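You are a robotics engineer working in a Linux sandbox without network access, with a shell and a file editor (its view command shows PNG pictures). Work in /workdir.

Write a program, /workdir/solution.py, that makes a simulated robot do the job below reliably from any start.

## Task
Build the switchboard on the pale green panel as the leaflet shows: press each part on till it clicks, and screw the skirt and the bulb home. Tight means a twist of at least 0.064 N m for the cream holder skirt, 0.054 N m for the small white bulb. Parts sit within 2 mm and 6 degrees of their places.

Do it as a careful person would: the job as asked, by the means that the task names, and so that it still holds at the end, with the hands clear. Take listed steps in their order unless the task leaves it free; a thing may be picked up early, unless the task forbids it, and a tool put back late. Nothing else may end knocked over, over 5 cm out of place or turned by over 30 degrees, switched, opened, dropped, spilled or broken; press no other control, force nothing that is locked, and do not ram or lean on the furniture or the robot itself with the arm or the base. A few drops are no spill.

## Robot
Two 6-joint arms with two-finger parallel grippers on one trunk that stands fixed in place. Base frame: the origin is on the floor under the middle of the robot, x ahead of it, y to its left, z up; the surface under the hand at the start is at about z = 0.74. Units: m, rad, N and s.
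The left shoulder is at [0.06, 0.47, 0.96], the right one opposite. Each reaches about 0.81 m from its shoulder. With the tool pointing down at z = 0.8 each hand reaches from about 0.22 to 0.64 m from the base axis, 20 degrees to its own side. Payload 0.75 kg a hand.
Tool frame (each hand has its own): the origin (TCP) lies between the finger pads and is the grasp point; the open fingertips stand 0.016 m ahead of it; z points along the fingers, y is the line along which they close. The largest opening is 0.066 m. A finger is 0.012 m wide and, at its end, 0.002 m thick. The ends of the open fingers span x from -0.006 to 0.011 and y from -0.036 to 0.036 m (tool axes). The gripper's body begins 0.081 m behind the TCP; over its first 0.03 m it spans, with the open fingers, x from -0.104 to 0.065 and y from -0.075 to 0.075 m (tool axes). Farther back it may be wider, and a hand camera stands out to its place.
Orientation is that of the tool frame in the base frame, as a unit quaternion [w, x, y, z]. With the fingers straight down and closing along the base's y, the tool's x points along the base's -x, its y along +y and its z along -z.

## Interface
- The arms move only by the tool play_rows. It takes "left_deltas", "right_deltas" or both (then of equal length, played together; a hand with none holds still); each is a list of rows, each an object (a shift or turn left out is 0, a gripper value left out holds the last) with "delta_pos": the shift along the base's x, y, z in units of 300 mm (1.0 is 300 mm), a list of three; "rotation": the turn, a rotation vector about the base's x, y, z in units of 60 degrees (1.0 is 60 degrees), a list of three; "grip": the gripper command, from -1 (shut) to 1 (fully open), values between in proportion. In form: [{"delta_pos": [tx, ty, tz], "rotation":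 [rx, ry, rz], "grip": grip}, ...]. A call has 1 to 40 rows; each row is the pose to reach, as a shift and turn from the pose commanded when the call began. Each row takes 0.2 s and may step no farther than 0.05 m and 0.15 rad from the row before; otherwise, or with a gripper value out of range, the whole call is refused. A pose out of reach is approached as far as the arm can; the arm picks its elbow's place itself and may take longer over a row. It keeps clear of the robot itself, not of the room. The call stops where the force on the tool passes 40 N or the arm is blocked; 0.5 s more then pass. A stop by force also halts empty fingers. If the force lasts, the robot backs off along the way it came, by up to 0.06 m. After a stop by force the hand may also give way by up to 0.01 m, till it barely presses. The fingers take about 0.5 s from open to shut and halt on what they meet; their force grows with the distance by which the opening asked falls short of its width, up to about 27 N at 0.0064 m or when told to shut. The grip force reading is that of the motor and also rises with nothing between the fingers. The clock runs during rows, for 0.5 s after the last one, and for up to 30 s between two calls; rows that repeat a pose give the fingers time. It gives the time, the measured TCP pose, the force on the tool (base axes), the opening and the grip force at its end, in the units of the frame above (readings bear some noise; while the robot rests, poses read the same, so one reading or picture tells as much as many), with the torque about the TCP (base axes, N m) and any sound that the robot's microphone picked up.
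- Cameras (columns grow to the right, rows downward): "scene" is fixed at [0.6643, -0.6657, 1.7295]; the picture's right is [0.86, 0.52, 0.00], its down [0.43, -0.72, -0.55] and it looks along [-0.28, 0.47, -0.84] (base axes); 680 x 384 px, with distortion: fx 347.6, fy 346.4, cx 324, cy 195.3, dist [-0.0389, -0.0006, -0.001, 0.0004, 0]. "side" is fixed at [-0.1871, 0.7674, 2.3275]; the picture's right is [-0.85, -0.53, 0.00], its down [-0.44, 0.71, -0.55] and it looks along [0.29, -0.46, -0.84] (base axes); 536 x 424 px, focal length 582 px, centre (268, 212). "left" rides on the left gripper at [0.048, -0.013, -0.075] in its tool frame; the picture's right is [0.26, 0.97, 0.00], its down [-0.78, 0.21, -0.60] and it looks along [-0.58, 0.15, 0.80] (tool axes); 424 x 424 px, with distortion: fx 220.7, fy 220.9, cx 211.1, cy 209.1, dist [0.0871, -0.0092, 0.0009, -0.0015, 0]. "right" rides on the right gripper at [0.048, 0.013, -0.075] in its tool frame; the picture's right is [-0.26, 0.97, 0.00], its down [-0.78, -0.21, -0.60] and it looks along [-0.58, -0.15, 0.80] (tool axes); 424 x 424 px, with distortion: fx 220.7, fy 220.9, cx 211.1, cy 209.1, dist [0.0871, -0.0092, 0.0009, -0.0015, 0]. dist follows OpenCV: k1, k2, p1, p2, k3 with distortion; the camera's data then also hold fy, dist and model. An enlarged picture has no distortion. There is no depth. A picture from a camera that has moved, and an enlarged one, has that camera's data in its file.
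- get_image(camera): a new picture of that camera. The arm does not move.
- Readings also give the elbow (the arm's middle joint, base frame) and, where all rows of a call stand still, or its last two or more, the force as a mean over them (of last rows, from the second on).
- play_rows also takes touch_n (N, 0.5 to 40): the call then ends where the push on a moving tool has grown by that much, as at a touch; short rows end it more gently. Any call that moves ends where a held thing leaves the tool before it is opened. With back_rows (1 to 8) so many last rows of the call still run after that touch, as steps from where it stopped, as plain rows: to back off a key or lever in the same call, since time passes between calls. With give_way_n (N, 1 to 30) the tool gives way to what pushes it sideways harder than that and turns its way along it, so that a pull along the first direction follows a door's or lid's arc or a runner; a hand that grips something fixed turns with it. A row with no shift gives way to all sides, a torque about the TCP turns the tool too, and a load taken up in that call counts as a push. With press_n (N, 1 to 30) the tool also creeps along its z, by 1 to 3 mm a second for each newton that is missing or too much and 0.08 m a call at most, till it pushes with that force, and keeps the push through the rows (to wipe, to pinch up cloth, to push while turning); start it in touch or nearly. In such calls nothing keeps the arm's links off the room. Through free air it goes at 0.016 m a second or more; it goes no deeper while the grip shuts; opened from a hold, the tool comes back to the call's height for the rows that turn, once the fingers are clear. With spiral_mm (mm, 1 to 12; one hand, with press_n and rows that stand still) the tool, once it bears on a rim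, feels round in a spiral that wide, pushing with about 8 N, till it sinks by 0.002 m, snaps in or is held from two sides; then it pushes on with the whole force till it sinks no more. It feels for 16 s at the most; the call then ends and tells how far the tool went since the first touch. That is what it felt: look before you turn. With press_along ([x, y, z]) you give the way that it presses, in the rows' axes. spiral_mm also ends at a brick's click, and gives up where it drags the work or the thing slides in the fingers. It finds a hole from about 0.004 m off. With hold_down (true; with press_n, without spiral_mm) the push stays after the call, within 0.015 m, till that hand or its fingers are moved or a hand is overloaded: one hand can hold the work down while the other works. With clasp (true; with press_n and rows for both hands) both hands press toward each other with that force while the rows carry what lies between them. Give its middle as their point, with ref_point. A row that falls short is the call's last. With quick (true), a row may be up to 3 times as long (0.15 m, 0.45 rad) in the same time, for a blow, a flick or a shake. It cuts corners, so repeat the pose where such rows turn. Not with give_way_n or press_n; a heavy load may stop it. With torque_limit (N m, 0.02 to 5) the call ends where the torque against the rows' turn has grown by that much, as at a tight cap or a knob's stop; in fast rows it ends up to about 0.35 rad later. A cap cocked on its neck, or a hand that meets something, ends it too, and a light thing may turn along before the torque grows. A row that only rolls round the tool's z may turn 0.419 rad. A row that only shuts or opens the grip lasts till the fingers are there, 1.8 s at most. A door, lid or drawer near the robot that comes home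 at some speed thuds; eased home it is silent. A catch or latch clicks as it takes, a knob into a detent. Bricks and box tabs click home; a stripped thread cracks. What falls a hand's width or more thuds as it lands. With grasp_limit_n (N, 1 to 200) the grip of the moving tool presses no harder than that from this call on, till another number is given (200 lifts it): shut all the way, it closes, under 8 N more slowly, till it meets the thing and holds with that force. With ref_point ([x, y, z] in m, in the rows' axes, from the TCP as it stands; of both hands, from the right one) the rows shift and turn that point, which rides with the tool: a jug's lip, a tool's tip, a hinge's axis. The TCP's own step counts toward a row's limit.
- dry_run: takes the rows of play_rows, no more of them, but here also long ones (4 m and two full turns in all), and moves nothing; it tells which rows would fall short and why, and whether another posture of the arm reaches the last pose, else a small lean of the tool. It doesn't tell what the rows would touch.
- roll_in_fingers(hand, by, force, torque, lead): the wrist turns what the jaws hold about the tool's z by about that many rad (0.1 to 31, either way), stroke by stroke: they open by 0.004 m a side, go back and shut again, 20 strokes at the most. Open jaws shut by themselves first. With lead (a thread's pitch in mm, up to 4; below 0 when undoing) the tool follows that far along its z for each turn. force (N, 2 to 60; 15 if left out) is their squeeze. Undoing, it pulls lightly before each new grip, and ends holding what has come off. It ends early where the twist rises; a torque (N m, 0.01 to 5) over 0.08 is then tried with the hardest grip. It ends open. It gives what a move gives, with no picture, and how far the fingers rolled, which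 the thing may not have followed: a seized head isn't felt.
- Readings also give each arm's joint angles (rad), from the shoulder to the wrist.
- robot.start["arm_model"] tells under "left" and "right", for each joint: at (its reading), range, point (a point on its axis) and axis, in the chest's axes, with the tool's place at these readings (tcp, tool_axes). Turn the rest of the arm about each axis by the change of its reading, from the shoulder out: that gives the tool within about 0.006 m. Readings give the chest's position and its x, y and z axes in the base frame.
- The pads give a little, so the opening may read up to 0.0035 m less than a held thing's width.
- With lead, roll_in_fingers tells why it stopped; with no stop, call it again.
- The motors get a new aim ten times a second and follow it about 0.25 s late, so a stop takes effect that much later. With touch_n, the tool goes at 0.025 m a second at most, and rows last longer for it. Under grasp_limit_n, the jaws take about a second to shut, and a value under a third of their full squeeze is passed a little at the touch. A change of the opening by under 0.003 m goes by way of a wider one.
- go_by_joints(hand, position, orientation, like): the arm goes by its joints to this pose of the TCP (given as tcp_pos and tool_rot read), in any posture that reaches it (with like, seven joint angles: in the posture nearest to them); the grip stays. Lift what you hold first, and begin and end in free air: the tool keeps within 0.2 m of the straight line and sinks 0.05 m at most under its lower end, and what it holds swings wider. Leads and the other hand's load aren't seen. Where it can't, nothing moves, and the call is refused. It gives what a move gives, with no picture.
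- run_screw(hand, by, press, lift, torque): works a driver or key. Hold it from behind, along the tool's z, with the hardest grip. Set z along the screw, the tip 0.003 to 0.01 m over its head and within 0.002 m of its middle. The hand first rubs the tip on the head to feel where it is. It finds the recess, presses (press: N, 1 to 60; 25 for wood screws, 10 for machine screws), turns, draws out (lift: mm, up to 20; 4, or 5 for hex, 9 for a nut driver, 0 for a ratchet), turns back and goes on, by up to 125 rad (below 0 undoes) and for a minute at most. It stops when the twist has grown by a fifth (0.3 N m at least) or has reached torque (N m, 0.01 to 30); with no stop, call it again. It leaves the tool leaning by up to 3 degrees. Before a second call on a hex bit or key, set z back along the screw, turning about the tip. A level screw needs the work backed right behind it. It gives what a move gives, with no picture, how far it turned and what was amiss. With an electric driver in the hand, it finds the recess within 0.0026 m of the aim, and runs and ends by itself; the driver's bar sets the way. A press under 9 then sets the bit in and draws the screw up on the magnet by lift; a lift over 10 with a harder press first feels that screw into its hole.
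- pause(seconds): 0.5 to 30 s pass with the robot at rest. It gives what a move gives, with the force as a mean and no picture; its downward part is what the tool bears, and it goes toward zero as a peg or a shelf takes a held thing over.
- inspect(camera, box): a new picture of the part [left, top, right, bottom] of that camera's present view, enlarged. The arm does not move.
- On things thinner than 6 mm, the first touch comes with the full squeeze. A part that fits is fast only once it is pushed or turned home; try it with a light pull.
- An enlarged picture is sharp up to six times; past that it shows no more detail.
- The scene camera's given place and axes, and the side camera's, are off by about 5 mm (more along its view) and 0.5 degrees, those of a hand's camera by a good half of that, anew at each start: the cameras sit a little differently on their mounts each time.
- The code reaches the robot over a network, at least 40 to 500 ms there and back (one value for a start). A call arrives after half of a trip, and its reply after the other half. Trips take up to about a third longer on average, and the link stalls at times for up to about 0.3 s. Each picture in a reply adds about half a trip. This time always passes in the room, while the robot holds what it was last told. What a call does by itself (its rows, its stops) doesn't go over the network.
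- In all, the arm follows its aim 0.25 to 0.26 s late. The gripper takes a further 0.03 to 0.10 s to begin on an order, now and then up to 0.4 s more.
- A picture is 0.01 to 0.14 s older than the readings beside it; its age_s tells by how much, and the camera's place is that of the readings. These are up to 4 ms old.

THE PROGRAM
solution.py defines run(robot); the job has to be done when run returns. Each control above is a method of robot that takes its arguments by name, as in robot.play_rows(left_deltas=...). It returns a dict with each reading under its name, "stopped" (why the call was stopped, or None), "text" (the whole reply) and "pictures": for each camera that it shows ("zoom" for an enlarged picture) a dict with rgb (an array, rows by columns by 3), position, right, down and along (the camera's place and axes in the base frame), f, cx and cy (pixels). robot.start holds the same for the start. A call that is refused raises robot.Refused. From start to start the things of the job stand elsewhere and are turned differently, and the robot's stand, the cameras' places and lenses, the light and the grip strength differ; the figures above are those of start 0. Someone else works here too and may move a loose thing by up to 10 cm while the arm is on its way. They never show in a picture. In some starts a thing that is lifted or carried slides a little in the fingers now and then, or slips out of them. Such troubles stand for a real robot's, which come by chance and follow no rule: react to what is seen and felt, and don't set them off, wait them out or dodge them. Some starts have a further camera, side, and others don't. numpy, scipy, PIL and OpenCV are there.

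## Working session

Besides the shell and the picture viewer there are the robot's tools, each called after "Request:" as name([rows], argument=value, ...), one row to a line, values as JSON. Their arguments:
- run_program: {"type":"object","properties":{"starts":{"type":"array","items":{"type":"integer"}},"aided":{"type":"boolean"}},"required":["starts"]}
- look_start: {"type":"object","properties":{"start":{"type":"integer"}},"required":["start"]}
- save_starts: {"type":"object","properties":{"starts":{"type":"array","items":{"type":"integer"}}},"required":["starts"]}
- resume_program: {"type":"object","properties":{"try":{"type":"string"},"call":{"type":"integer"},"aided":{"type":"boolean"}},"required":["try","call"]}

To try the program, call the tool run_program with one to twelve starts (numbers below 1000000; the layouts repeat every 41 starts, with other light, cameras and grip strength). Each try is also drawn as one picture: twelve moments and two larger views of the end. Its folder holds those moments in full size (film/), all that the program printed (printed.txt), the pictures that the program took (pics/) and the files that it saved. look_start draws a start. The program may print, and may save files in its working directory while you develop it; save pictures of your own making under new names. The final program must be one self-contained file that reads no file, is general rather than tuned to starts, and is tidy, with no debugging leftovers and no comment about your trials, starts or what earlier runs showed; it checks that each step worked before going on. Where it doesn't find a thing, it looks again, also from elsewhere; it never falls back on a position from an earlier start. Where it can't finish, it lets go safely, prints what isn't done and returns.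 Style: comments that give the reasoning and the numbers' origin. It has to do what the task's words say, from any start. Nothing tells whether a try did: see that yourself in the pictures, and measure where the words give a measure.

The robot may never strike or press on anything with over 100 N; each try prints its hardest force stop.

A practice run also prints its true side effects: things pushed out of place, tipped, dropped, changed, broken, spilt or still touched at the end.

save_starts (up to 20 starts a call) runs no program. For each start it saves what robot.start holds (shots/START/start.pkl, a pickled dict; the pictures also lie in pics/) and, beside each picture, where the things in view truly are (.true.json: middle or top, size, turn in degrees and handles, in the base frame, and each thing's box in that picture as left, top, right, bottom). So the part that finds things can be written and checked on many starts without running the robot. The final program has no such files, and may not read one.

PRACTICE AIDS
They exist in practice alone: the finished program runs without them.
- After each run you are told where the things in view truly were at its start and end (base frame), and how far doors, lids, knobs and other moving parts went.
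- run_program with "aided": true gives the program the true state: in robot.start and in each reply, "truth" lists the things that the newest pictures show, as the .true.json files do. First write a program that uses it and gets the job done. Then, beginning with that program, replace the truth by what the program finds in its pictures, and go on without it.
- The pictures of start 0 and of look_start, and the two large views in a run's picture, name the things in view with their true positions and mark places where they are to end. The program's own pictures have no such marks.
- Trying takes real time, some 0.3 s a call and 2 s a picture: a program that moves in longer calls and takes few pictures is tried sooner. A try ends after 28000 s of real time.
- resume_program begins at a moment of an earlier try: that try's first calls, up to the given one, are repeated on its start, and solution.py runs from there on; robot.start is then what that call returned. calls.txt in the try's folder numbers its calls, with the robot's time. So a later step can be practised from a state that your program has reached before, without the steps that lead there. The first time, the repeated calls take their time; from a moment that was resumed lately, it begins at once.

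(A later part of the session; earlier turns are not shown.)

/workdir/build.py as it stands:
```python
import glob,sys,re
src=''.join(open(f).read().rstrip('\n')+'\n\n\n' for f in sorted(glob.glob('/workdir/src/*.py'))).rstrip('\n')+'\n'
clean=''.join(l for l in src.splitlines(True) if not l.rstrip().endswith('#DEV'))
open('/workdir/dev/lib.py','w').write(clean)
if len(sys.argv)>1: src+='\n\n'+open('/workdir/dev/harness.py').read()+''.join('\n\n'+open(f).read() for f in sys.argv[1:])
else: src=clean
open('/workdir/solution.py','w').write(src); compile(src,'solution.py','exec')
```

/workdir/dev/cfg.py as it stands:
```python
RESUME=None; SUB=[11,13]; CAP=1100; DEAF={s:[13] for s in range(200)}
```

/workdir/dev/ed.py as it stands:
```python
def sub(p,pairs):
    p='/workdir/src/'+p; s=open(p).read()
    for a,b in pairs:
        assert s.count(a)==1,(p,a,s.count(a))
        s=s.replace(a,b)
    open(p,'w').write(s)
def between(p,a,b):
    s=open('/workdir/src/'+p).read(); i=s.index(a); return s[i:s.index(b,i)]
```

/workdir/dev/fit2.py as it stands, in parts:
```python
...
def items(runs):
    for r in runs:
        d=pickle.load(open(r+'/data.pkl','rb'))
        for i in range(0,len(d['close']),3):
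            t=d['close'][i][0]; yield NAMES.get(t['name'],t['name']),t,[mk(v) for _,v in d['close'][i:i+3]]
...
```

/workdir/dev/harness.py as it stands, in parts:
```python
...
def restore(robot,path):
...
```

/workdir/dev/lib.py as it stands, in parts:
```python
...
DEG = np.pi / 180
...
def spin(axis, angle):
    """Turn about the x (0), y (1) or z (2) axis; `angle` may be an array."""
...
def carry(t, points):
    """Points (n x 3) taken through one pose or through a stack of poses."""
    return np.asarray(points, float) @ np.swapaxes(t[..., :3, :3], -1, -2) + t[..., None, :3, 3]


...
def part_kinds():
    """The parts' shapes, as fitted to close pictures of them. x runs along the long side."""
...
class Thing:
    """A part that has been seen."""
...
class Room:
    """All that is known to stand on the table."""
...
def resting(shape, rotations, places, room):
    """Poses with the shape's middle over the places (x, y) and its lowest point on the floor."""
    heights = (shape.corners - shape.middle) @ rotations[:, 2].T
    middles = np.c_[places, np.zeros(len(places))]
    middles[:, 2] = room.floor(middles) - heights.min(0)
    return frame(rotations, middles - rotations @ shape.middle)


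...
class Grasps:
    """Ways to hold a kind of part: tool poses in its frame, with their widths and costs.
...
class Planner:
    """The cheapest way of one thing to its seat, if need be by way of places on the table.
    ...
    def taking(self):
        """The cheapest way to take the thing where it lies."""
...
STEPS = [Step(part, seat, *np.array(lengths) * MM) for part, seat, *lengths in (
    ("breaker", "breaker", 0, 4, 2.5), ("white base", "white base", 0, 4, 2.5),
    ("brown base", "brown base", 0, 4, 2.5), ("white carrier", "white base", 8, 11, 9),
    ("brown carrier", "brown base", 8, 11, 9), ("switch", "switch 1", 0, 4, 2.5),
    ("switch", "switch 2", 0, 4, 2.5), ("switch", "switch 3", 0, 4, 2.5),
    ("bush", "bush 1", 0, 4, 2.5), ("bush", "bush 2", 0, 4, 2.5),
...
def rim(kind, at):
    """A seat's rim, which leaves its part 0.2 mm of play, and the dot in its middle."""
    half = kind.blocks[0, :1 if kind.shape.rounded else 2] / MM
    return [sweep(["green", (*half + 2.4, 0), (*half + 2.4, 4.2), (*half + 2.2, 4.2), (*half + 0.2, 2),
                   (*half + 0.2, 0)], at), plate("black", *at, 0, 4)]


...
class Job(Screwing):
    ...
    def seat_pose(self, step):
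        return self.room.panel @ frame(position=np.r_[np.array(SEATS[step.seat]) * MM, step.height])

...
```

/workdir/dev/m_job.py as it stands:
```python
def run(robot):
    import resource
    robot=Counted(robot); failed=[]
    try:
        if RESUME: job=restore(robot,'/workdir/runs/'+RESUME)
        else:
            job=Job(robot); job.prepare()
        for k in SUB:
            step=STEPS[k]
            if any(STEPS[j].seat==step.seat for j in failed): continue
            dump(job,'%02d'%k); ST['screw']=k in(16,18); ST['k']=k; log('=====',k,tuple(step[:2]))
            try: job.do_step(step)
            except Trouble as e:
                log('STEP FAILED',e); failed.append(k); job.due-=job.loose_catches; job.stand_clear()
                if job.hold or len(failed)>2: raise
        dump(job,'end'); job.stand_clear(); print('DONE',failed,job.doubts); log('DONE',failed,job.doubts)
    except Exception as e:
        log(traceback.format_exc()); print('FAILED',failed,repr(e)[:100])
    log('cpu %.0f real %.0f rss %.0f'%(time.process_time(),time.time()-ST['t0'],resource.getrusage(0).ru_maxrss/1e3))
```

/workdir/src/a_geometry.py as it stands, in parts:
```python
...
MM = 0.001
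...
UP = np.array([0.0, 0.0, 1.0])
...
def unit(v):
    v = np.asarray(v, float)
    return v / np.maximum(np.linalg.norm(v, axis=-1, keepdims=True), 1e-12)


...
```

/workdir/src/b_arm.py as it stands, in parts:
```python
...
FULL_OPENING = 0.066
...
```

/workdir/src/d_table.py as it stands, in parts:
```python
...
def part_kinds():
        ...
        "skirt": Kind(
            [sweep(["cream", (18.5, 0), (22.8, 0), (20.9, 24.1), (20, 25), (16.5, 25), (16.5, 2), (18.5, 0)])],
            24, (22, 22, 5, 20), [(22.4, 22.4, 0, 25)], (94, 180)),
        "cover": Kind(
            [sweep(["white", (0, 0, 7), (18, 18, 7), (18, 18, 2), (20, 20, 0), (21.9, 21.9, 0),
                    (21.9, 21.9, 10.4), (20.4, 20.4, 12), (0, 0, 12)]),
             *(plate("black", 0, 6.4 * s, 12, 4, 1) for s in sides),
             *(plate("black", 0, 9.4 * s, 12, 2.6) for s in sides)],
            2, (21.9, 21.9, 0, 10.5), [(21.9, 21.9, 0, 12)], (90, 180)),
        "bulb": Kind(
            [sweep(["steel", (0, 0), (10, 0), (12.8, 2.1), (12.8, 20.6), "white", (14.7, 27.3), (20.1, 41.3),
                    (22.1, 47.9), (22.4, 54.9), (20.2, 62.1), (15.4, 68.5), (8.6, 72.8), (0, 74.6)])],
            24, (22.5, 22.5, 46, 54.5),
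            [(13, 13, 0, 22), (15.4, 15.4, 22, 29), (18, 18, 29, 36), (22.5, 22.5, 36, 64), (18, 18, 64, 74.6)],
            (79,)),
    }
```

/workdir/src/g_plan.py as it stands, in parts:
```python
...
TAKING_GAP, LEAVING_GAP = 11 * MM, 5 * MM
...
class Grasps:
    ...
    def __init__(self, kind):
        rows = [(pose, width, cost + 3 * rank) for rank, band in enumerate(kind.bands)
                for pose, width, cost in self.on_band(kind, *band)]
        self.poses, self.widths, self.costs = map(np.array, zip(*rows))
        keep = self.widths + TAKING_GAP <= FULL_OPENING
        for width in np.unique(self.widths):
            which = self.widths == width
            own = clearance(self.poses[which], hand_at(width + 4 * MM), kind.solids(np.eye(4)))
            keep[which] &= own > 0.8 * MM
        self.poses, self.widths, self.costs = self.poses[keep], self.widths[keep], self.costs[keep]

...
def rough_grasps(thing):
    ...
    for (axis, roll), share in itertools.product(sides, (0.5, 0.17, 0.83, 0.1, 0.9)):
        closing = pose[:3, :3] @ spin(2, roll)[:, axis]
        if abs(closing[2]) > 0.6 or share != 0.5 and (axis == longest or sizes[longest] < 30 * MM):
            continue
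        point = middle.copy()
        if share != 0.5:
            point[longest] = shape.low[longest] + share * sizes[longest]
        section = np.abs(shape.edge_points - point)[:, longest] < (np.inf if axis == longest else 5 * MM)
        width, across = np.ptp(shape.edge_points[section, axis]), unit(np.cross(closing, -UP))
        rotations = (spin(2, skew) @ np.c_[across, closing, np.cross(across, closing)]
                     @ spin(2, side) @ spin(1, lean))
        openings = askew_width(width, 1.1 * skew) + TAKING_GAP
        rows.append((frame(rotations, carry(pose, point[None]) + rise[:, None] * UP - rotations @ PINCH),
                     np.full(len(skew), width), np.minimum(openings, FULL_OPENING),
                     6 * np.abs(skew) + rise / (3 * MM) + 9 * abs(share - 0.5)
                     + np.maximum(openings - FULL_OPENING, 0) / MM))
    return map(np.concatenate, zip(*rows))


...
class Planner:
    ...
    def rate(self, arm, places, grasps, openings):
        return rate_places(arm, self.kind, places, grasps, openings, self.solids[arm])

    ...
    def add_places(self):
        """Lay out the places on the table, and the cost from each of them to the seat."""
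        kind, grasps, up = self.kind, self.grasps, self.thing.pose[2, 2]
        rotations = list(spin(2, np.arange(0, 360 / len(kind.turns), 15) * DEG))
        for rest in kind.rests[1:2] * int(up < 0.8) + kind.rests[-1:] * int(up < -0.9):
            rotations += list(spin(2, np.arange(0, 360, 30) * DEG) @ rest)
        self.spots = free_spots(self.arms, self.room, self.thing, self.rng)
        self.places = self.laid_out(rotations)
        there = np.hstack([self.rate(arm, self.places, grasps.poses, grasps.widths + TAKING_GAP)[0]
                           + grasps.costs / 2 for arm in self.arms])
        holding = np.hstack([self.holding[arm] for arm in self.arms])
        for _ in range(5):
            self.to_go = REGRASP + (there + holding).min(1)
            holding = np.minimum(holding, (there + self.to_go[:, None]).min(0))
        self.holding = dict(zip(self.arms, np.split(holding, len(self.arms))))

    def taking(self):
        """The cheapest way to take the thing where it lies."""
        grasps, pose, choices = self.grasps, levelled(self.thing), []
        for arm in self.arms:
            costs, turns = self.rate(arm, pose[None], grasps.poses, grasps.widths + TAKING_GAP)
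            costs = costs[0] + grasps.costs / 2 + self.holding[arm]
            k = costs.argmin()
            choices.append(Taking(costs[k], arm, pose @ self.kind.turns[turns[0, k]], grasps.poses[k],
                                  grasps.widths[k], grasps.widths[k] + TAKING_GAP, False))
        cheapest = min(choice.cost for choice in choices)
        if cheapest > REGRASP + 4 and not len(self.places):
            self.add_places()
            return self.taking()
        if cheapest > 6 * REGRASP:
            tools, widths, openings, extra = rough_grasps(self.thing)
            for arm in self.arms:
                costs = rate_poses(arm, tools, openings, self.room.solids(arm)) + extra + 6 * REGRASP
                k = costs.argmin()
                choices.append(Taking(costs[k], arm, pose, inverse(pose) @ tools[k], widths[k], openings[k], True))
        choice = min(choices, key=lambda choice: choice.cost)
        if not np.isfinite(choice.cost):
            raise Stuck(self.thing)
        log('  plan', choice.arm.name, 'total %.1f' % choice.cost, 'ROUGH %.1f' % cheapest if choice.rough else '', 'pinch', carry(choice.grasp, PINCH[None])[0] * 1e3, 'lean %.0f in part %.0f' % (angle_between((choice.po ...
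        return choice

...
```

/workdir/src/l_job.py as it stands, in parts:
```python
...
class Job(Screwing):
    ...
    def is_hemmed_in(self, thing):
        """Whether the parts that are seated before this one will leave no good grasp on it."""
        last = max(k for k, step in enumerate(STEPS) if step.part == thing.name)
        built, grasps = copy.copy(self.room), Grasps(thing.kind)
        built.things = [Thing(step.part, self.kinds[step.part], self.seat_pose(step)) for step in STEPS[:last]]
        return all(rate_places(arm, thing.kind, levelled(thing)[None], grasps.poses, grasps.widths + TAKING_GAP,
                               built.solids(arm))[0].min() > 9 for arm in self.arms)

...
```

```bash
cd /workdir && cat src/k_screw.py | grep -v "#DEV$" | sed -n 20,90p; sed -n 140,284p src/j_hands.py | grep -v "#DEV$"; find runs -name "state_*.pkl" | tail -5; sed -n 62,70p dev/harness.py
```

```text
    def set_on(self, hold, seat, step):
        """Lower the part onto the start of its thread."""
        seat = self.line_up(hold, seat, step.depth)
        # The thread jerks a part into line as it takes it. In a firm grip that would lever the
        # holder out of its catch, so the part is let go just above it.
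        if not self.slide_in(hold, seat, step.bearing + 3 * MM):
            raise Trouble(f"the {hold.thing.name} does not go down onto its thread")
        hold.thing.seated = True

    def plan_strokes(self, thing, seat):
        """The arm, the grasp at which a stroke begins, its width, and the stroke's angle."""
        grasps, best = Grasps(thing.kind), (np.inf,)
        # With the tool's axis through the part's, an upright hand turns by its last joint alone.
        held = thing.kind.turns[::-1, None] @ grasps.poses @ frame(position=PINCH * [1, 0, 0])
        openings = np.tile(grasps.widths + TAKING_GAP, len(held))
        for arm in self.arms:
            costs = rate_poses(arm, (seat @ held).reshape(-1, 4, 4), openings, self.room.solids(arm, thing))
            costs = worst = costs.reshape(held.shape[:2]) + grasps.costs
            q = arm.joints_for(seat @ held)
            # From one notch to the next no joint may have to swing round.
            costs = np.where(np.abs(q - np.roll(q, 1, 0)).max(-1) < 3 * NOTCH, costs, np.inf)
            for notches in range(1, 9):
                worst = np.maximum(worst, np.roll(costs, -notches, 0))
                first, k = np.unravel_index(worst.argmin(), worst.shape)
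                best = min(best, (worst[first, k] + 30 / notches, arm, held[first, k], grasps.widths[k],
                                  notches * NOTCH), key=lambda choice: choice[0])
        if not np.isfinite(best[0]):
            raise Trouble(f"no hand can turn the {thing.name}")
        return best[1:]

    def stroke(self, hold, seat, height, angle, push, grip):
        """Grip the part and turn it clockwise.

        Gives the angle by which the hand turned, and whether it met the twist of a tight part.
        """
        arm, angles = hold.arm, np.linspace(0, angle, int(round(angle / ROW_TURN)) + 1)
        poses = seat @ frame(spin(2, -angles)) @ hold.grasp
        left = arm.settle(shifted(poses[0], height * UP), PINCH, 1 * MM)
        arm.grip_gently(grip)
        if left > 5 * MM or arm.width > hold.width + 2.5 * MM:
            raise Trouble(f"the fingers have missed their place on the {hold.thing.name}")
        if not hold.firm:
            raise Missing(hold.thing)
        # The hand follows the thread and keeps pushing, so that it never pulls at the holder.
        heights = hold.height(seat) - PITCHES[hold.thing.name] * angles / (2 * np.pi)
        path = arm.joints_for(shifted(poses, heights[:, None] * UP))[1:]
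        aims = [aim + push * arm.give(q) for q, aim in zip(path, arm.aims_for(path, SINKING)[0])]
        stopped = arm.play(aims, torque_limit=TIGHT)
        turned = angles[np.argmin([gap(arm.pose, pose)[1] for pose in poses])]
        if not stopped:
            arm.relax(2)
        elif "torque" not in stopped:
            raise Trouble(stopped)
        arm.open_to(hold.width + TAKING_GAP, grasp_limit_n=HARDEST)
        arm.regain_aim()
        return turned, bool(stopped)

    def screw_home(self, thing, home):
        """Turn till the part is down and tight."""
        arm, grasp, width, angle = self.plan_strokes(thing, home)
        hold, stops, effort, idle = Hold(arm, thing, grasp, width), 0, 0, 0.0
        self.come_over(arm, thing.pose @ grasp, width + TAKING_GAP)
        seat, astray = self.see_seated(arm, thing, home)
        self.come_down(arm, shifted(seat @ grasp, astray[2, 3] * UP))
        lowest = astray[2, 3]
        # Five turns leave room for finding the start of the longer thread, which has three.
        for _ in range(int(10 * np.pi / angle) + 4):
            turned, stopped = self.stroke(hold, seat, astray[2, 3], angle, *EFFORTS[effort])
            height = max(astray[2, 3] - PITCHES[thing.name] * turned / (2 * np.pi), 0)
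            back = np.linspace(turned, 0, int(2 * turned / NOTCH) + 2)

    def slide_in(self, hold, seat, height):
        """Lower the thing to a height over its seat; tells whether it got there."""
        arm, snaps, misses = hold.arm, hold.arm.snaps, 0
        while hold.height(seat) > height and arm.snaps == snaps:
            if misses > 2:
                return hold.height(seat) < height + 1 * MM
            # A thing that hangs is pressed by a newton more each time.
            before = hold.height(seat)
            down = max(before - 3 * MM, height - 1.2 * MM) - misses * 2 * MM
            arm.steer(shifted(seat @ hold.grasp, down * UP), hold.foot, free=False)
            misses += hold.height(seat) > before - 0.7 * MM
        return True

    def press(self, arm, most):
        """Push straight down, harder and harder up to `most` newtons, till something clicks."""
        give, lag, start, snaps, pops = arm.give(arm.q), arm.lag_after(SINKING), arm.pose, arm.snaps, arm.pops
        for force in range(3, most + 1, 3):
            sunk = -arm.astray(start, PINCH)[2]
            # No catch, with the play of the joints, takes more than 16 mm; a part that tips jams.
            if self.loose_catches <= 0 or arm.snaps > snaps or sunk > 16 * MM or gap(start, arm.pose)[1] > 5 * DEG:
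                break
            # The aim follows the hand down but not aside, which keeps the part upright.
            if arm.play([arm.joints_for(shifted(start, -sunk * UP)) - arm.offsets - lag + force * give] * 2):
                break
            # The robot stops at 40 N. A stack that has come loose under the fingertips could topple.
            if np.linalg.norm(arm.force) > 37 or arm.pops > pops and not self.hold:
                break
        arm.relax(3)

    def press_on(self, hold, seat, step):
        """Slide the part into its seat and, unless it is a cap, press till it clicks."""
        arm, thing, seat = hold.arm, hold.thing, self.line_up(hold, seat, step.depth)
        snaps, is_cap = arm.snaps, thing.name in CAPS
        low_enough = step.bearing + 1 * MM * is_cap
        try:
            is_in = self.slide_in(hold, seat, low_enough)
            if arm.snaps == snaps and not (is_in and is_cap):
                # A few newtons take a part down the rim's chamfer, if that is what it hangs on.
                self.press(arm, 18 if is_in else 9)
            # A part that is in but has not clicked lines itself up once it is let go.
            thing.seated = is_in or hold.height(seat) < low_enough + 1 * MM * is_cap
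        finally:
            # Once it has clicked it must not be lifted again: the panel would come with it.
            thing.clicked = arm.snaps > snaps
            thing.seated |= thing.clicked
        if not thing.seated:
            raise Trouble(f"the {thing.name} does not go into its seat")

    def push_home(self, thing, most):
        """Press on the top of a part in its seat with the fingertips, all but shut."""
        leans, azimuths = np.mgrid[-52.5:53:7.5, 0:360:15].reshape(2, -1) * DEG
        rotations = spin(2, azimuths) @ spin(1, leans) @ DOWNWARD
        # The tips' end runs from x = -2 to 7 mm; under a leaning hand its lower corner bears.
        tips = ([2.5, 0, 16] - np.sign(leans)[:, None] * [4.5, 0, 0]) * MM
        touches = frame(rotations, thing.kind.blocks[:, 3].max() * UP - (rotations @ tips[..., None])[..., 0])
        choices = []
        for arm in self.arms:
            tools = thing.pose @ touches
            costs = rate_poses(arm, tools, np.full(len(tools), 1 * MM), self.room.solids(arm, thing))
            costs += 0.7 * np.abs(arm.joints_for(tools) - arm.q).sum(1) + 3 * (arm is not self.active)
            choices.append((costs.min(), arm, costs.argmin()))
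        cost, arm, k = min(choices, key=lambda choice: choice[0])
        if not np.isfinite(cost):
            return self.press_again(thing, most)
        # Shut fingers would hide a small part from the camera.
        self.come_over(arm, thing.pose @ touches[k], 35 * MM)
        seat, astray = self.see_seated(arm, thing, thing.pose)
        tool, snaps = shifted(seat @ touches[k], max(astray[2, 3], 0) * UP), arm.snaps
        arm.open_to(1 * MM)
        arm.move(shifted(tool, 9 * MM * UP), 0.008)
        arm.settle(shifted(tool, 4 * MM * UP), tips[k])
        arm.steer(shifted(tool, -0.5 * MM * UP), tips[k], free=False)
        if arm.snaps == snaps:
            self.press(arm, most)
        thing.clicked |= arm.snaps > snaps
        if thing.name in CAPS:
            # Tips that part to both sides leave without dragging at the cap.
            arm.open_to(2 * thing.kind.blocks[0, 0] + 9 * MM)
        self.let_go(arm)

    def press_again(self, thing, most):
        """Take hold of a part in its seat, gently so as not to jolt it, and press it home.

        A part that has never clicked and won't now stays in the fingers, to be lifted out.
        """
        grasps, choices = Grasps(thing.kind), []
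        # The fingertips keep 5 mm above the rim, or they would come to bear on that instead.
        tips = carry(thing.pose @ grasps.poses, FINGER)[..., 2].min(1) - self.room.panel[2, 3]
        grasps.poses = shifted(grasps.poses, np.maximum(9.5 * MM - tips, 0)[:, None] * UP)
        openings = grasps.widths + LEAVING_GAP + 2 * MM
        for arm in self.arms:
            costs, turns = rate_places(arm, thing.kind, thing.pose[None], grasps.poses, openings,
                                       self.room.solids(arm, thing))
            k = (costs[0] + grasps.costs).argmin()
            choices.append((costs[0, k] + grasps.costs[k] + (arm is not self.active), arm, k,
                            thing.kind.turns[turns[0, k]] @ grasps.poses[k]))
        cost, arm, k, grasp = min(choices, key=lambda choice: choice[0])
        if not np.isfinite(cost):
            return
        self.come_over(arm, thing.pose @ grasp, openings[k])
        seat, astray = self.see_seated(arm, thing, thing.pose)
        self.come_down(arm, shifted(seat @ grasp, max(astray[2, 3], 0) * UP))
        snaps = arm.snaps
        arm.grip_gently(HARDEST)
        self.hold = Hold(arm, thing, grasp, grasps.widths[k])
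        if not self.hold.firm:
            raise Missing(thing)
        self.press(arm, most)
        thing.clicked |= arm.snaps > snaps
        if not thing.clicked and self.is_fast(self.hold, seat):
            arm.snaps, thing.clicked = max(arm.snaps, snaps + 1), True
        self.let_go(arm)

    def is_fast(self, hold, seat):
        """A click may go unheard, so a part that has given none is measured and lightly pulled.

        Aiming 10 mm higher makes 6 N, about what a catch bears. The panel may lift along with it.
        """
        arm, thing = hold.arm, hold.thing
        start, snaps, pops, height = arm.pose, arm.snaps, arm.pops, hold.height(self.see_both(hold, seat))
        # On top of another part it gets this far down only if it fits, and a pull could lift both.
        if seat[2, 3] > PANEL_Z + 5 * MM and height < 4.5 * MM:
            return True
        arm.move(shifted(start, 10 * MM * UP), 0.003, free=False)
        if arm.pops > pops:
            arm.snaps, thing.seated = max(arm.snaps, snaps + 1), False
            raise Trouble(f"the {thing.name} had clicked, and has come out again")
        try:
            thing.seated = hold.height(self.see_both(hold, seat, 10 * MM)) < height + 2.5 * MM
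        finally:
            if thing.seated:
                arm.move(start, 0.003, free=False)
        if not thing.seated:
            hold.failures = PATIENCE
            raise Trouble(f"the {thing.name} does not click")
        # A part that is held up any higher has merely jammed.
        return height < 2 * MM
runs/013_start0/state_end.pkl
runs/013_start0/state_11.pkl
runs/013_start0/state_cal.pkl
runs/013_start0/state_05.pkl
runs/013_start0/state_04.pkl
    for n,d in arms.items(): A[n].__dict__.update({k:un(x) for k,x in d.items()})
    job.__dict__.update({k:un(x) for k,x in dd.items()})
    if not hasattr(job.room,'table'):
        job.room.table=job.room.panel
        for a in A.values(): a.lag[:,1]=LAG[:,1]
    if 'wanted' in dd: job.steps=STEPS[19-len(job.__dict__.pop('wanted')):]; job.doubts={}
    return job
TRACE=open('trace.txt','w')
def trace(a):
```

```bash
cd /workdir && cat > dev/att.py <<'EOF'
# planner's cost for every kind in every modelled attitude, on free spots
import sys,os; os.chdir('/tmp')
exec(open('/workdir/dev/lib.py').read()); exec(open('/workdir/dev/harness.py').read())
job=restore(None,'/workdir/runs/013_start0/state_cal.pkl')
room=Room(job.room.panel); room.unseen=[]; job.room=room; rng=np.random.default_rng(1)
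names=sys.argv[1:] or [n for n in job.kinds if not n.startswith('brown')]
for name in names:
    kind=job.kinds[name]; step=next(s for s in STEPS if s.part==name)
    for rest in kind.rests:
        out=[]
        for xy,yaw in (((0.05,-0.33),20),((0.1,0.1),100)):
            p=carry(room.panel,[[*xy,0]])[0]
            pose=resting(kind.shape,(spin(2,yaw*DEG)@rest)[None],p[None,:2],room)[0]
            thing=Thing(name,kind,pose); room.things=[thing]; t0=time.time()
            try:
                t=Planner(job.arms,room,thing,job.seat_pose(step),rng).taking(); out.append('%.1f%s w%.0f %.0fs'%(t.cost,' ROUGH'*t.rough,t.width*1e3,time.time()-t0))
            except Trouble as e: out.append('STUCK')
        print(name,'%.0f'%(np.arccos(rest[2,2])/DEG),out,flush=True)
EOF
nproc; time python3 dev/att.py
```

```text
2Traceback (most recent call last):
  File "/workdir/dev/att.py", line 4, in <module>
    job=restore(None,'/workdir/runs/013_start0/state_cal.pkl')
  File "<string>", line 66, in restore
ValueError: could not broadcast input array from shape (2,) into shape (6,)

real	0m3.080s
user	0m2.281s
sys	0m0.133s
```

```bash
cd /workdir && find runs -name "state_*.pkl" | sort | tail -3; f=$(find /workdir/runs -name "state_*.pkl" | sort | tail -1); sed -i "s#/workdir/runs/013_start0/state_cal.pkl#$f#" dev/att.py; time python3 dev/att.py
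```

```text
runs/032_start79/state_13.pkl
runs/032_start99/state_11.pkl
runs/032_start99/state_13.pkl
breaker 0 ['4.5 w32 0s', '1.3 w32 0s']
breaker 90 ['39.4 ROUGH w43 2s', '39.3 ROUGH w43 2s']
white base 0 ['1.4 w27 0s', '4.2 w54 0s']
white base 90 ['9.6 w54 0s', '14.4 w54 4s']
white base 180 ['16.9 w54 7s', '17.0 w54 7s']
white carrier 0 ['0.5 w23 0s', '3.3 w44 0s']
white carrier 90 ['8.8 w44 0s', '13.7 w44 4s']
white carrier 64 ['3.1 w44 0s', '10.5 w44 4s']
white carrier 180 ['16.8 w44 8s', '16.9 w44 8s']
switch 0 ['1.3 w24 0s', '0.7 w24 0s']
switch 90 ['9.2 w44 0s', '14.6 w44 5s']
bush 0 ['0.6 w14 0s', '0.6 w14 0s']
bush 90 ['13.1 w14 9s', '21.4 w14 9s']
bush 180 ['25.2 w14 29s', '25.2 w14 30s']
regulator 0 ['0.7 w46 0s', '3.7 w46 0s']
regulator 90 ['6.3 w46 0s', '12.2 w46 3s']
lamp body 0 ['0.7 w18 0s', '6.0 w18 0s']
lamp body 90 ['11.1 w18 9s', '14.5 w18 9s']
knob 0 ['0.6 w25 0s', '2.4 w25 0s']
knob 90 ['7.1 w25 0s', '10.6 w25 3s']
knob 180 ['13.6 w25 9s', '13.0 w25 10s']
lens 0 ['0.5 w18 0s', '5.3 w18 0s']
lens 90 ['11.0 w18 10s', '13.4 w18 10s']
lens 120 ['15.8 w18 9s', '14.0 w18 10s']
lens 180 ['18.8 w18 31s', '16.9 w18 32s']
holder 0 ['0.0 w31 0s', '6.5 w31 1s']
holder 113 ['10.3 w31 3s', '20.5 w31 3s']
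holder 180 ['19.9 w54 8s', '21.6 w54 7s']
outlet base 0 ['2.0 w44 0s', '9.4 w44 3s']
outlet base 90 ['10.7 w44 4s', '16.8 w44 4s']
outlet base 180 ['19.0 w44 8s', '20.5 w44 8s']
skirt 0 ['0.0 w44 0s', '7.7 w44 1s']
skirt 94 ['8.2 w44 0s', '14.9 w44 2s']
skirt 180 ['16.1 w44 8s', '17.6 w44 8s']
cover 0 ['0.7 w44 0s', '11.3 w44 3s']
cover 90 ['5.4 w44 0s', '14.7 w44 4s']
cover 180 ['37.6 ROUGH w44 8s', '37.6 ROUGH w44 8s']
bulb 0 ['1.6 w45 0s', '7.6 w45 0s']
bulb 79 ['5.8 w45 0s', '10.7 w45 2s']
real	6m8.059s
user	10m40.913s
sys	0m8.983s
```

```bash
cd /workdir && cat > /tmp/e2.py <<'EOF'
exec(open('/workdir/dev/ed.py').read())
sub('g_plan.py',[('''        keep = self.widths + TAKING_GAP <= FULL_OPENING
''','''        self.openings = np.minimum(self.widths + TAKING_GAP, FULL_OPENING)
        # Half the usual gap has to do where nothing else will: a breaker that lies on its side
        # can be stood up only by its ends, which are 6 mm closer than the open fingers.
        self.costs += 1.5 * (self.widths + TAKING_GAP - self.openings) / MM
        keep = self.widths + TAKING_GAP / 2 <= FULL_OPENING
'''),
('''self.rate(arm, self.places, grasps.poses, grasps.widths + TAKING_GAP)''','''self.rate(arm, self.places, grasps.poses, grasps.openings)'''),
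('''self.rate(arm, pose[None], grasps.poses, grasps.widths + TAKING_GAP)''','''self.rate(arm, pose[None], grasps.poses, grasps.openings)'''),
('''grasps.widths[k], grasps.widths[k] + TAKING_GAP, False))''','''grasps.widths[k], grasps.openings[k], False))'''),
('''        width, across = np.ptp(shape.edge_points[section, axis]), unit(np.cross(closing, -UP))
''','''        width, across = np.ptp(shape.edge_points[section, axis]), unit(np.cross(closing, -UP))
        point[axis] = shape.edge_points[section, axis].min() + width / 2
''')])
sub('k_screw.py',[('np.tile(grasps.widths + TAKING_GAP, len(held))','np.tile(grasps.openings, len(held))')])
sub('l_job.py',[('grasps.poses, grasps.widths + TAKING_GAP,','grasps.poses, grasps.openings,')])
EOF
python3 /tmp/e2.py && python3 build.py && time python3 dev/att.py breaker
```

```text
breaker 0 ['4.5 w32 0s', '1.3 w32 0s']
breaker 90 ['15.6 w60 5s', '28.5 w60 5s']
real	0m13.112s
user	0m19.130s
sys	0m1.221s
```

```bash
cd /workdir && sed -n 16,40p src/g_plan.py; python3 - <<'EOF'
exec(open('/workdir/dev/lib.py').read())
for n,k in part_kinds().items():
    g=Grasps(k); print(n,len(g.poses),len(g.openings))
EOF
```

```text
class Grasps:
    """Ways to hold a kind of part: tool poses in its frame, with their widths and costs.

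    The part's own symmetry gives the rest of them, such as those with the hand turned round.
    """

    def __init__(self, kind):
        rows = [(pose, width, cost + 3 * rank) for rank, band in enumerate(kind.bands)
                for pose, width, cost in self.on_band(kind, *band)]
        self.poses, self.widths, self.costs = map(np.array, zip(*rows))
        self.openings = np.minimum(self.widths + TAKING_GAP, FULL_OPENING)
        # Half the usual gap has to do where nothing else will: a breaker that lies on its side
        # can be stood up only by its ends, which are 6 mm closer than the open fingers.
        self.costs += 1.5 * (self.widths + TAKING_GAP - self.openings) / MM
        keep = self.widths + TAKING_GAP / 2 <= FULL_OPENING
        for width in np.unique(self.widths):
            which = self.widths == width
            own = clearance(self.poses[which], hand_at(width + 4 * MM), kind.solids(np.eye(4)))
            keep[which] &= own > 0.8 * MM
        self.poses, self.widths, self.costs = self.poses[keep], self.widths[keep], self.costs[keep]

    @staticmethod
    def on_band(kind, half_x, half_y, low, high):
        heights = np.linspace(low + 4.5 * MM, high - 2 * MM, 3 if high - low > 10 * MM else 2)
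        faces = [(0, half_y, half_x), (np.pi / 2, half_x, half_y)][:2 if len(kind.turns) == 2 else 1]
breaker 864 864
white base 864 864
brown base 864 864
white carrier 864 864
brown carrier 864 864
switch 864 864
bush 432 432
regulator 432 432
lamp body 432 432
knob 144 144
lens 432 432
holder 170 240
outlet base 864 864
skirt 144 144
cover 864 864
bulb 96 96
```

```bash
cd /workdir && cat > /tmp/e3.py <<'EOF'
exec(open('/workdir/dev/ed.py').read())
sub('g_plan.py',[('''        self.openings = np.minimum(self.widths + TAKING_GAP, FULL_OPENING)
        # Half''','''        # Half'''),
('''        self.costs += 1.5 * (self.widths + TAKING_GAP - self.openings) / MM
''',''),
('''self.widths[keep], self.costs[keep]
''','''self.widths[keep], self.costs[keep]
        self.openings = np.minimum(self.widths + TAKING_GAP, FULL_OPENING)
        self.costs += 1.5 * (self.widths + TAKING_GAP - self.openings) / MM
''')])
sub('d_table.py',[('''            2, (21.9, 21.9, 0, 10.5), [(21.9, 21.9, 0, 12)], (90, 180)),''','''            # On its back it can be had only by its very rim.
            2, [(21.9, 21.9, 0, 10.5), (21.9, 21.9, -3, 4.5)], [(21.9, 21.9, 0, 12)], (90, 180)),''')])
EOF
python3 /tmp/e3.py && python3 build.py && time python3 dev/att.py breaker cover holder
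```

```text
breaker 0 ['4.5 w32 0s', '1.3 w32 0s']
breaker 90 ['15.6 w60 5s', '28.5 w60 4s']
cover 0 ['0.7 w44 0s', '9.2 w44 4s']
cover 90 ['5.4 w44 0s', '14.6 w44 7s']
cover 180 ['16.8 w44 12s', '20.7 w44 12s']
holder 0 ['0.0 w31 0s', '6.6 w31 1s']
holder 113 ['10.3 w31 3s', '22.0 w31 3s']
holder 180 ['19.9 w54 6s', '21.6 w54 6s']
real	1m5.907s
user	1m56.840s
sys	0m4.254s
```

```bash
cd /workdir && echo "RESUME=None; SUB=[0]; CAP=600; DEAF={}" > dev/cfg.py && python3 build.py dev/cfg.py dev/m_job.py
```

```text
(no output)
```

Request:
run_program(starts=[40,81,122,163,204,245])

```text
start 40: the program ran to its end; ended at 370 s after 167 calls; force stops 0; side effects: none; picture: runs/034_start40/film.png
truly, at the start (base frame, m): black circuit breaker middle [0.64, -0.078, 0.757], turned -12.0 degrees; white fuse base middle [0.363, 0.417, 0.749], turned 18.0 degrees; white fuse carrier middle [0.297, 0.298, 0.758], turned -86.0 degrees; brown fuse base middle [0.651, 0.236, 0.749], turned -117.0 degrees; brown fuse carrier middle [0.376, 0.138, 0.762], turned -63.0 degrees; cream light switch middle [0.293, 0.237, 0.752], turned -3.0 degrees; cream light switch middle [0.397, 0.369, 0.752], turned -49.0 degrees; cream light switch middle [0.621, 0.171, 0.752], turned 8.0 degrees; rubber cable bush middle [0.586, 0.019, 0.757], turned -139.0 degrees; rubber cable bush middle [0.581, 0.342, 0.757], turned -170.0 degrees; pilot lamp body middle [0.493, 0.134, 0.761], turned -94.0 degrees; red lamp lens middle [0.521, 0.308, 0.757], turned -82.0 degrees; grey fan regulator middle [0.447, -0.256, 0.766], turned -38.0 degrees; black regulator knob middle [0.6, -0.151, 0.757], turned -68.0 degrees; outlet contact base middle [0.48, -0.541,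 0.75], turned -149.0 degrees; white outlet cover middle [0.32, -0.516, 0.751], turned 14.0 degrees
truly, at the end (base frame, m): black circuit breaker middle [0.487, 0.025, 0.785], turned 90.0 degrees; white fuse base middle [0.363, 0.417, 0.749], turned 18.0 degrees; white fuse carrier middle [0.297, 0.298, 0.758], turned -86.0 degrees; brown fuse base middle [0.651, 0.236, 0.749], turned -117.0 degrees; brown fuse carrier middle [0.376, 0.138, 0.762], turned -62.0 degrees; cream light switch middle [0.293, 0.237, 0.752], turned -3.0 degrees; cream light switch middle [0.397, 0.369, 0.752], turned -49.0 degrees; cream light switch middle [0.621, 0.171, 0.752], turned 8.0 degrees; rubber cable bush middle [0.586, 0.019, 0.757], turned -139.0 degrees; rubber cable bush middle [0.581, 0.342, 0.757], turned -170.0 degrees; pilot lamp body middle [0.493, 0.134, 0.761], turned -94.0 degrees; red lamp lens middle [0.521, 0.308, 0.757], turned -82.0 degrees; grey fan regulator middle [0.447, -0.256, 0.766], turned -38.0 degrees; black regulator knob middle [0.6, -0.151, 0.757], turned -68.0 degrees; outlet contact base middle [0.48, -0.541, 0.75], turned -149.0 degrees; white outlet cover middle [0.32, -0.516, 0.751], turned 14.0 degrees
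DONE [] {}

start 81: the program ran to its end; ended at 330 s after 166 calls; force stops 0; side effects: none; picture: runs/034_start81/film.png
truly, at the start (base frame, m): black circuit breaker middle [0.64, -0.078, 0.757], turned -12.0 degrees; white fuse base middle [0.363, 0.417, 0.749], turned 18.0 degrees; white fuse carrier middle [0.297, 0.298, 0.758], turned -86.0 degrees; brown fuse base middle [0.651, 0.236, 0.749], turned -117.0 degrees; brown fuse carrier middle [0.376, 0.138, 0.762], turned -63.0 degrees; cream light switch middle [0.293, 0.237, 0.752], turned -3.0 degrees; cream light switch middle [0.397, 0.369, 0.752], turned -49.0 degrees; cream light switch middle [0.621, 0.171, 0.752], turned 8.0 degrees; rubber cable bush middle [0.586, 0.019, 0.757], turned -139.0 degrees; rubber cable bush middle [0.581, 0.342, 0.757], turned -170.0 degrees; pilot lamp body middle [0.493, 0.134, 0.761], turned -94.0 degrees; red lamp lens middle [0.521, 0.308, 0.757], turned -82.0 degrees; grey fan regulator middle [0.447, -0.256, 0.766], turned -38.0 degrees; black regulator knob middle [0.6, -0.151, 0.757], turned -68.0 degrees; outlet contact base middle [0.48, -0.541, 0.75], turned -149.0 degrees; white outlet cover middle [0.32, -0.516, 0.751], turned 14.0 degrees
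truly, at the end (base frame, m): black circuit breaker middle [0.488, 0.025, 0.785], turned 90.0 degrees; white fuse base middle [0.363, 0.417, 0.749], turned 18.0 degrees; white fuse carrier middle [0.297, 0.298, 0.758], turned -86.0 degrees; brown fuse base middle [0.651, 0.236, 0.749], turned -117.0 degrees; brown fuse carrier middle [0.376, 0.138, 0.762], turned -62.0 degrees; cream light switch middle [0.293, 0.237, 0.752], turned -3.0 degrees; cream light switch middle [0.397, 0.369, 0.752], turned -49.0 degrees; cream light switch middle [0.621, 0.171, 0.752], turned 8.0 degrees; rubber cable bush middle [0.586, 0.019, 0.757], turned -139.0 degrees; rubber cable bush middle [0.581, 0.342, 0.757], turned -170.0 degrees; pilot lamp body middle [0.493, 0.134, 0.761], turned -94.0 degrees; red lamp lens middle [0.521, 0.308, 0.757], turned -82.0 degrees; grey fan regulator middle [0.447, -0.256, 0.766], turned -38.0 degrees; black regulator knob middle [0.6, -0.151, 0.757], turned -68.0 degrees; outlet contact base middle [0.48, -0.541, 0.75], turned -149.0 degrees; white outlet cover middle [0.32, -0.516, 0.751], turned 14.0 degrees
DONE [] {}

start 122: the program ran to its end; ended at 400 s after 169 calls; force stops 0; side effects: none; picture: runs/034_start122/film.png
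truly, at the start (base frame, m): black circuit breaker middle [0.64, -0.078, 0.757], turned -12.0 degrees; white fuse base middle [0.363, 0.417, 0.749], turned 18.0 degrees; white fuse carrier middle [0.297, 0.298, 0.758], turned -86.0 degrees; brown fuse base middle [0.651, 0.237, 0.749], turned -117.0 degrees; brown fuse carrier middle [0.376, 0.138, 0.762], turned -62.0 degrees; cream light switch middle [0.292, 0.237, 0.752], turned -3.0 degrees; cream light switch middle [0.397, 0.369, 0.752], turned -49.0 degrees; cream light switch middle [0.621, 0.172, 0.752], turned 8.0 degrees; rubber cable bush middle [0.586, 0.019, 0.757], turned -139.0 degrees; rubber cable bush middle [0.581, 0.342, 0.757], turned -170.0 degrees; pilot lamp body middle [0.493, 0.134, 0.761], turned -94.0 degrees; red lamp lens middle [0.521, 0.308, 0.757], turned -82.0 degrees; grey fan regulator middle [0.447, -0.256, 0.766], turned -38.0 degrees; black regulator knob middle [0.6, -0.151, 0.757], turned -68.0 degrees; outlet contact base middle [0.481, -0.541, 0.75], turned -149.0 degrees; white outlet cover middle [0.32, -0.516, 0.751], turned 14.0 degrees
truly, at the end (base frame, m): black circuit breaker middle [0.488, 0.025, 0.785], turned 91.0 degrees; white fuse base middle [0.363, 0.417, 0.749], turned 18.0 degrees; white fuse carrier middle [0.297, 0.298, 0.758], turned -86.0 degrees; brown fuse base middle [0.651, 0.237, 0.749], turned -117.0 degrees; brown fuse carrier middle [0.376, 0.138, 0.762], turned -62.0 degrees; cream light switch middle [0.292, 0.237, 0.752], turned -3.0 degrees; cream light switch middle [0.397, 0.369, 0.752], turned -49.0 degrees; cream light switch middle [0.621, 0.172, 0.752], turned 8.0 degrees; rubber cable bush middle [0.586, 0.019, 0.757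], turned -139.0 degrees; rubber cable bush middle [0.581, 0.342, 0.757], turned -170.0 degrees; pilot lamp body middle [0.493, 0.134, 0.761], turned -94.0 degrees; red lamp lens middle [0.521, 0.308, 0.757], turned -82.0 degrees; grey fan regulator middle [0.447, -0.256, 0.766], turned -38.0 degrees; black regulator knob middle [0.6, -0.151, 0.757], turned -68.0 degrees; outlet contact base middle [0.481, -0.541, 0.75], turned -149.0 degrees; white outlet cover middle [0.32, -0.516, 0.751], turned 14.0 degrees
DONE [] {}

start 163: the program ran to its end; ended at 354 s after 169 calls; force stops 0; side effects: none; picture: runs/034_start163/film.png
truly, at the start (base frame, m): black circuit breaker middle [0.64, -0.078, 0.757], turned -12.0 degrees; white fuse base middle [0.363, 0.417, 0.749], turned 18.0 degrees; white fuse carrier middle [0.297, 0.298, 0.758], turned -86.0 degrees; brown fuse base middle [0.651, 0.236, 0.749], turned -117.0 degrees; brown fuse carrier middle [0.376, 0.138, 0.762], turned -63.0 degrees; cream light switch middle [0.293, 0.237, 0.752], turned -3.0 degrees; cream light switch middle [0.397, 0.369, 0.752], turned -49.0 degrees; cream light switch middle [0.621, 0.171, 0.752], turned 8.0 degrees; rubber cable bush middle [0.586, 0.019, 0.757], turned -139.0 degrees; rubber cable bush middle [0.581, 0.342, 0.757], turned -170.0 degrees; pilot lamp body middle [0.493, 0.134, 0.761], turned -94.0 degrees; red lamp lens middle [0.521, 0.308, 0.757], turned -82.0 degrees; grey fan regulator middle [0.447, -0.256, 0.766], turned -38.0 degrees; black regulator knob middle [0.6, -0.151, 0.757], turned -68.0 degrees; outlet contact base middle [0.48, -0.541, 0.75], turned -149.0 degrees; white outlet cover middle [0.32, -0.516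, 0.751], turned 14.0 degrees
truly, at the end (base frame, m): black circuit breaker middle [0.487, 0.025, 0.785], turned 90.0 degrees; white fuse base middle [0.363, 0.417, 0.749], turned 18.0 degrees; white fuse carrier middle [0.297, 0.298, 0.758], turned -86.0 degrees; brown fuse base middle [0.651, 0.236, 0.749], turned -117.0 degrees; brown fuse carrier middle [0.376, 0.138, 0.762], turned -62.0 degrees; cream light switch middle [0.293, 0.237, 0.752], turned -3.0 degrees; cream light switch middle [0.397, 0.369, 0.752], turned -49.0 degrees; cream light switch middle [0.621, 0.171, 0.752], turned 8.0 degrees; rubber cable bush middle [0.586, 0.019, 0.757], turned -139.0 degrees; rubber cable bush middle [0.581, 0.342, 0.757], turned -170.0 degrees; pilot lamp body middle [0.493, 0.134, 0.761], turned -94.0 degrees; red lamp lens middle [0.521, 0.308, 0.757], turned -82.0 degrees; grey fan regulator middle [0.447, -0.256, 0.766], turned -38.0 degrees; black regulator knob middle [0.6, -0.151, 0.757], turned -68.0 degrees; outlet contact base middle [0.48, -0.541, 0.75], turned -149.0 degrees; white outlet cover middle [0.32, -0.516, 0.751], turned 14.0 degrees
DONE [] {}

start 204: the program ran to its end; ended at 420 s after 173 calls; force stops 0; side effects: none; picture: runs/034_start204/film.png
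truly, at the start (base frame, m): black circuit breaker middle [0.64, -0.078, 0.757], turned -12.0 degrees; white fuse base middle [0.363, 0.417, 0.749], turned 18.0 degrees; white fuse carrier middle [0.297, 0.298, 0.758], turned -86.0 degrees; brown fuse base middle [0.651, 0.236, 0.749], turned -117.0 degrees; brown fuse carrier middle [0.376, 0.138, 0.762], turned -63.0 degrees; cream light switch middle [0.293, 0.237, 0.752], turned -3.0 degrees; cream light switch middle [0.397, 0.369, 0.752], turned -49.0 degrees; cream light switch middle [0.621, 0.171, 0.752], turned 8.0 degrees; rubber cable bush middle [0.586, 0.019, 0.757], turned -139.0 degrees; rubber cable bush middle [0.581, 0.342, 0.757], turned -170.0 degrees; pilot lamp body middle [0.493, 0.134, 0.761], turned -94.0 degrees; red lamp lens middle [0.521, 0.308, 0.757], turned -82.0 degrees; grey fan regulator middle [0.447, -0.256, 0.766], turned -38.0 degrees; black regulator knob middle [0.6, -0.151, 0.757], turned -68.0 degrees; outlet contact base middle [0.48, -0.541, 0.75], turned -149.0 degrees; white outlet cover middle [0.32, -0.516, 0.751], turned 14.0 degrees
truly, at the end (base frame, m): black circuit breaker middle [0.488, 0.025, 0.785], turned 90.0 degrees; white fuse base middle [0.363, 0.417, 0.749], turned 18.0 degrees; white fuse carrier middle [0.297, 0.298, 0.758], turned -86.0 degrees; brown fuse base middle [0.651, 0.236, 0.749], turned -117.0 degrees; brown fuse carrier middle [0.376, 0.138, 0.762], turned -63.0 degrees; cream light switch middle [0.293, 0.237, 0.752], turned -3.0 degrees; cream light switch middle [0.397, 0.369, 0.752], turned -49.0 degrees; cream light switch middle [0.621, 0.171, 0.752], turned 8.0 degrees; rubber cable bush middle [0.586, 0.019, 0.757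], turned -139.0 degrees; rubber cable bush middle [0.581, 0.342, 0.757], turned -170.0 degrees; pilot lamp body middle [0.493, 0.134, 0.761], turned -94.0 degrees; red lamp lens middle [0.521, 0.308, 0.757], turned -82.0 degrees; grey fan regulator middle [0.447, -0.256, 0.766], turned -38.0 degrees; black regulator knob middle [0.6, -0.151, 0.757], turned -68.0 degrees; outlet contact base middle [0.48, -0.541, 0.75], turned -149.0 degrees; white outlet cover middle [0.32, -0.516, 0.751], turned 14.0 degrees
DONE [] {}

start 245: the program ran to its end; ended at 365 s after 167 calls; force stops 0; side effects: none; picture: runs/034_start245/film.png
truly, at the start (base frame, m): black circuit breaker middle [0.64, -0.078, 0.757], turned -12.0 degrees; white fuse base middle [0.363, 0.417, 0.749], turned 18.0 degrees; white fuse carrier middle [0.297, 0.298, 0.758], turned -86.0 degrees; brown fuse base middle [0.651, 0.237, 0.749], turned -117.0 degrees; brown fuse carrier middle [0.376, 0.138, 0.762], turned -62.0 degrees; cream light switch middle [0.292, 0.237, 0.752], turned -3.0 degrees; cream light switch middle [0.397, 0.369, 0.752], turned -49.0 degrees; cream light switch middle [0.621, 0.172, 0.752], turned 8.0 degrees; rubber cable bush middle [0.586, 0.019, 0.757], turned -139.0 degrees; rubber cable bush middle [0.581, 0.342, 0.757], turned -170.0 degrees; pilot lamp body middle [0.493, 0.134, 0.761], turned -94.0 degrees; red lamp lens middle [0.521, 0.308, 0.757], turned -82.0 degrees; grey fan regulator middle [0.447, -0.256, 0.766], turned -38.0 degrees; black regulator knob middle [0.6, -0.151, 0.757], turned -68.0 degrees; outlet contact base middle [0.481, -0.541, 0.75], turned -149.0 degrees; white outlet cover middle [0.32, -0.516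, 0.751], turned 14.0 degrees
truly, at the end (base frame, m): black circuit breaker middle [0.488, 0.025, 0.785], turned 90.0 degrees; white fuse base middle [0.363, 0.417, 0.749], turned 18.0 degrees; white fuse carrier middle [0.297, 0.298, 0.758], turned -86.0 degrees; brown fuse base middle [0.651, 0.237, 0.749], turned -117.0 degrees; brown fuse carrier middle [0.376, 0.138, 0.762], turned -62.0 degrees; cream light switch middle [0.292, 0.237, 0.752], turned -3.0 degrees; cream light switch middle [0.397, 0.369, 0.752], turned -49.0 degrees; cream light switch middle [0.621, 0.172, 0.752], turned 8.0 degrees; rubber cable bush middle [0.586, 0.019, 0.757], turned -139.0 degrees; rubber cable bush middle [0.581, 0.342, 0.757], turned -170.0 degrees; pilot lamp body middle [0.493, 0.134, 0.761], turned -94.0 degrees; red lamp lens middle [0.521, 0.308, 0.757], turned -82.0 degrees; grey fan regulator middle [0.447, -0.256, 0.766], turned -38.0 degrees; black regulator knob middle [0.6, -0.151, 0.757], turned -68.0 degrees; outlet contact base middle [0.481, -0.541, 0.75], turned -149.0 degrees; white outlet cover middle [0.32, -0.516, 0.751], turned 14.0 degrees
DONE [] {}
```

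```bash
cd /workdir && for s in 40 122 204; do echo "--- $s"; grep -h "plan \|place:\|TROUBLE\|shut\|  at \|EARLY\|=====" runs/034_start$s/log.txt | cut -c1-150; done; echo "RESUME=None; SUB=range(19); CAP=5000; DEAF={}" > dev/cfg.py && python3 build.py dev/cfg.py dev/m_job.py; df -h /workdir | tail -1; du -sh runs
```

```text
--- 40
EARLY [642.8  -83.49 755.65]
  plan right total 43.0 ROUGH inf pinch [-19.66   3.    13.85] lean 38 in part 99 w 27 open 42
  at [-0.46 -0.44 -0.7 ] [-11.5  -6.6   5.6]
  shut 25.2
  place: direct inf via 24.5 (23.8) drop 0 [ 0.46 -0.39  0.76] up 0.0
EARLY [830.3  373.88 748.86]
===== 0 ('breaker', 'breaker')
  plan right total 17.9  pinch [ 0.    0.   14.75] lean 52 in part 38 w 60 open 66
  at [-0.37 -0.56 -0.47] [-1.7 -0.7 -1.5]
  shut 58.9
  place: direct 6.7 via 11.0 (10.0) drop 0 [0.27 0.14 0.74] up 1.0
--- 122
EARLY [642.12 -84.53 757.06]
  plan right total 43.6 ROUGH inf pinch [-19.65   3.    13.87] lean 38 in part 95 w 27 open 40
  at [-0.36  0.68 -1.31] [-26.3 -13.1   7.3]
  shut 25.5
  place: direct inf via 24.3 (23.7) drop 0 [ 0.47 -0.38  0.76] up 0.0
===== 0 ('breaker', 'breaker')
  plan right total 17.4  pinch [ 0.    0.   14.75] lean 52 in part 38 w 60 open 66
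  at [-0.89  0.12 -0.6 ] [-7.1 -5.1  7.7]
  shut 59.2
  place: direct 6.3 via 10.9 (10.0) drop 0 [0.27 0.09 0.74] up 1.0
--- 204
EARLY [643.47 -82.57 753.8 ]
  plan right total 43.8 ROUGH inf pinch [-19.64   3.    13.79] lean 38 in part 95 w 27 open 40
  at [-0.56 -0.2  -1.27] [-23.3 -11.9   8.1]
  shut 25.1
  place: direct inf via 24.4 (23.8) drop 0 [ 0.47 -0.39  0.76] up 0.0
===== 0 ('breaker', 'breaker')
  plan right total 18.1  pinch [ 0.    0.   14.75] lean 52 in part 38 w 60 open 66
  at [-0.26 -0.36 -0.39] [-7.5 -4.5  0.3]
  shut 59.0
  place: direct 6.6 via 11.2 (9.9) drop 0 [0.27 0.05 0.74] up 1.0
/dev/vda        252G  5.3G   76G   7% /
3.7G	runs
```

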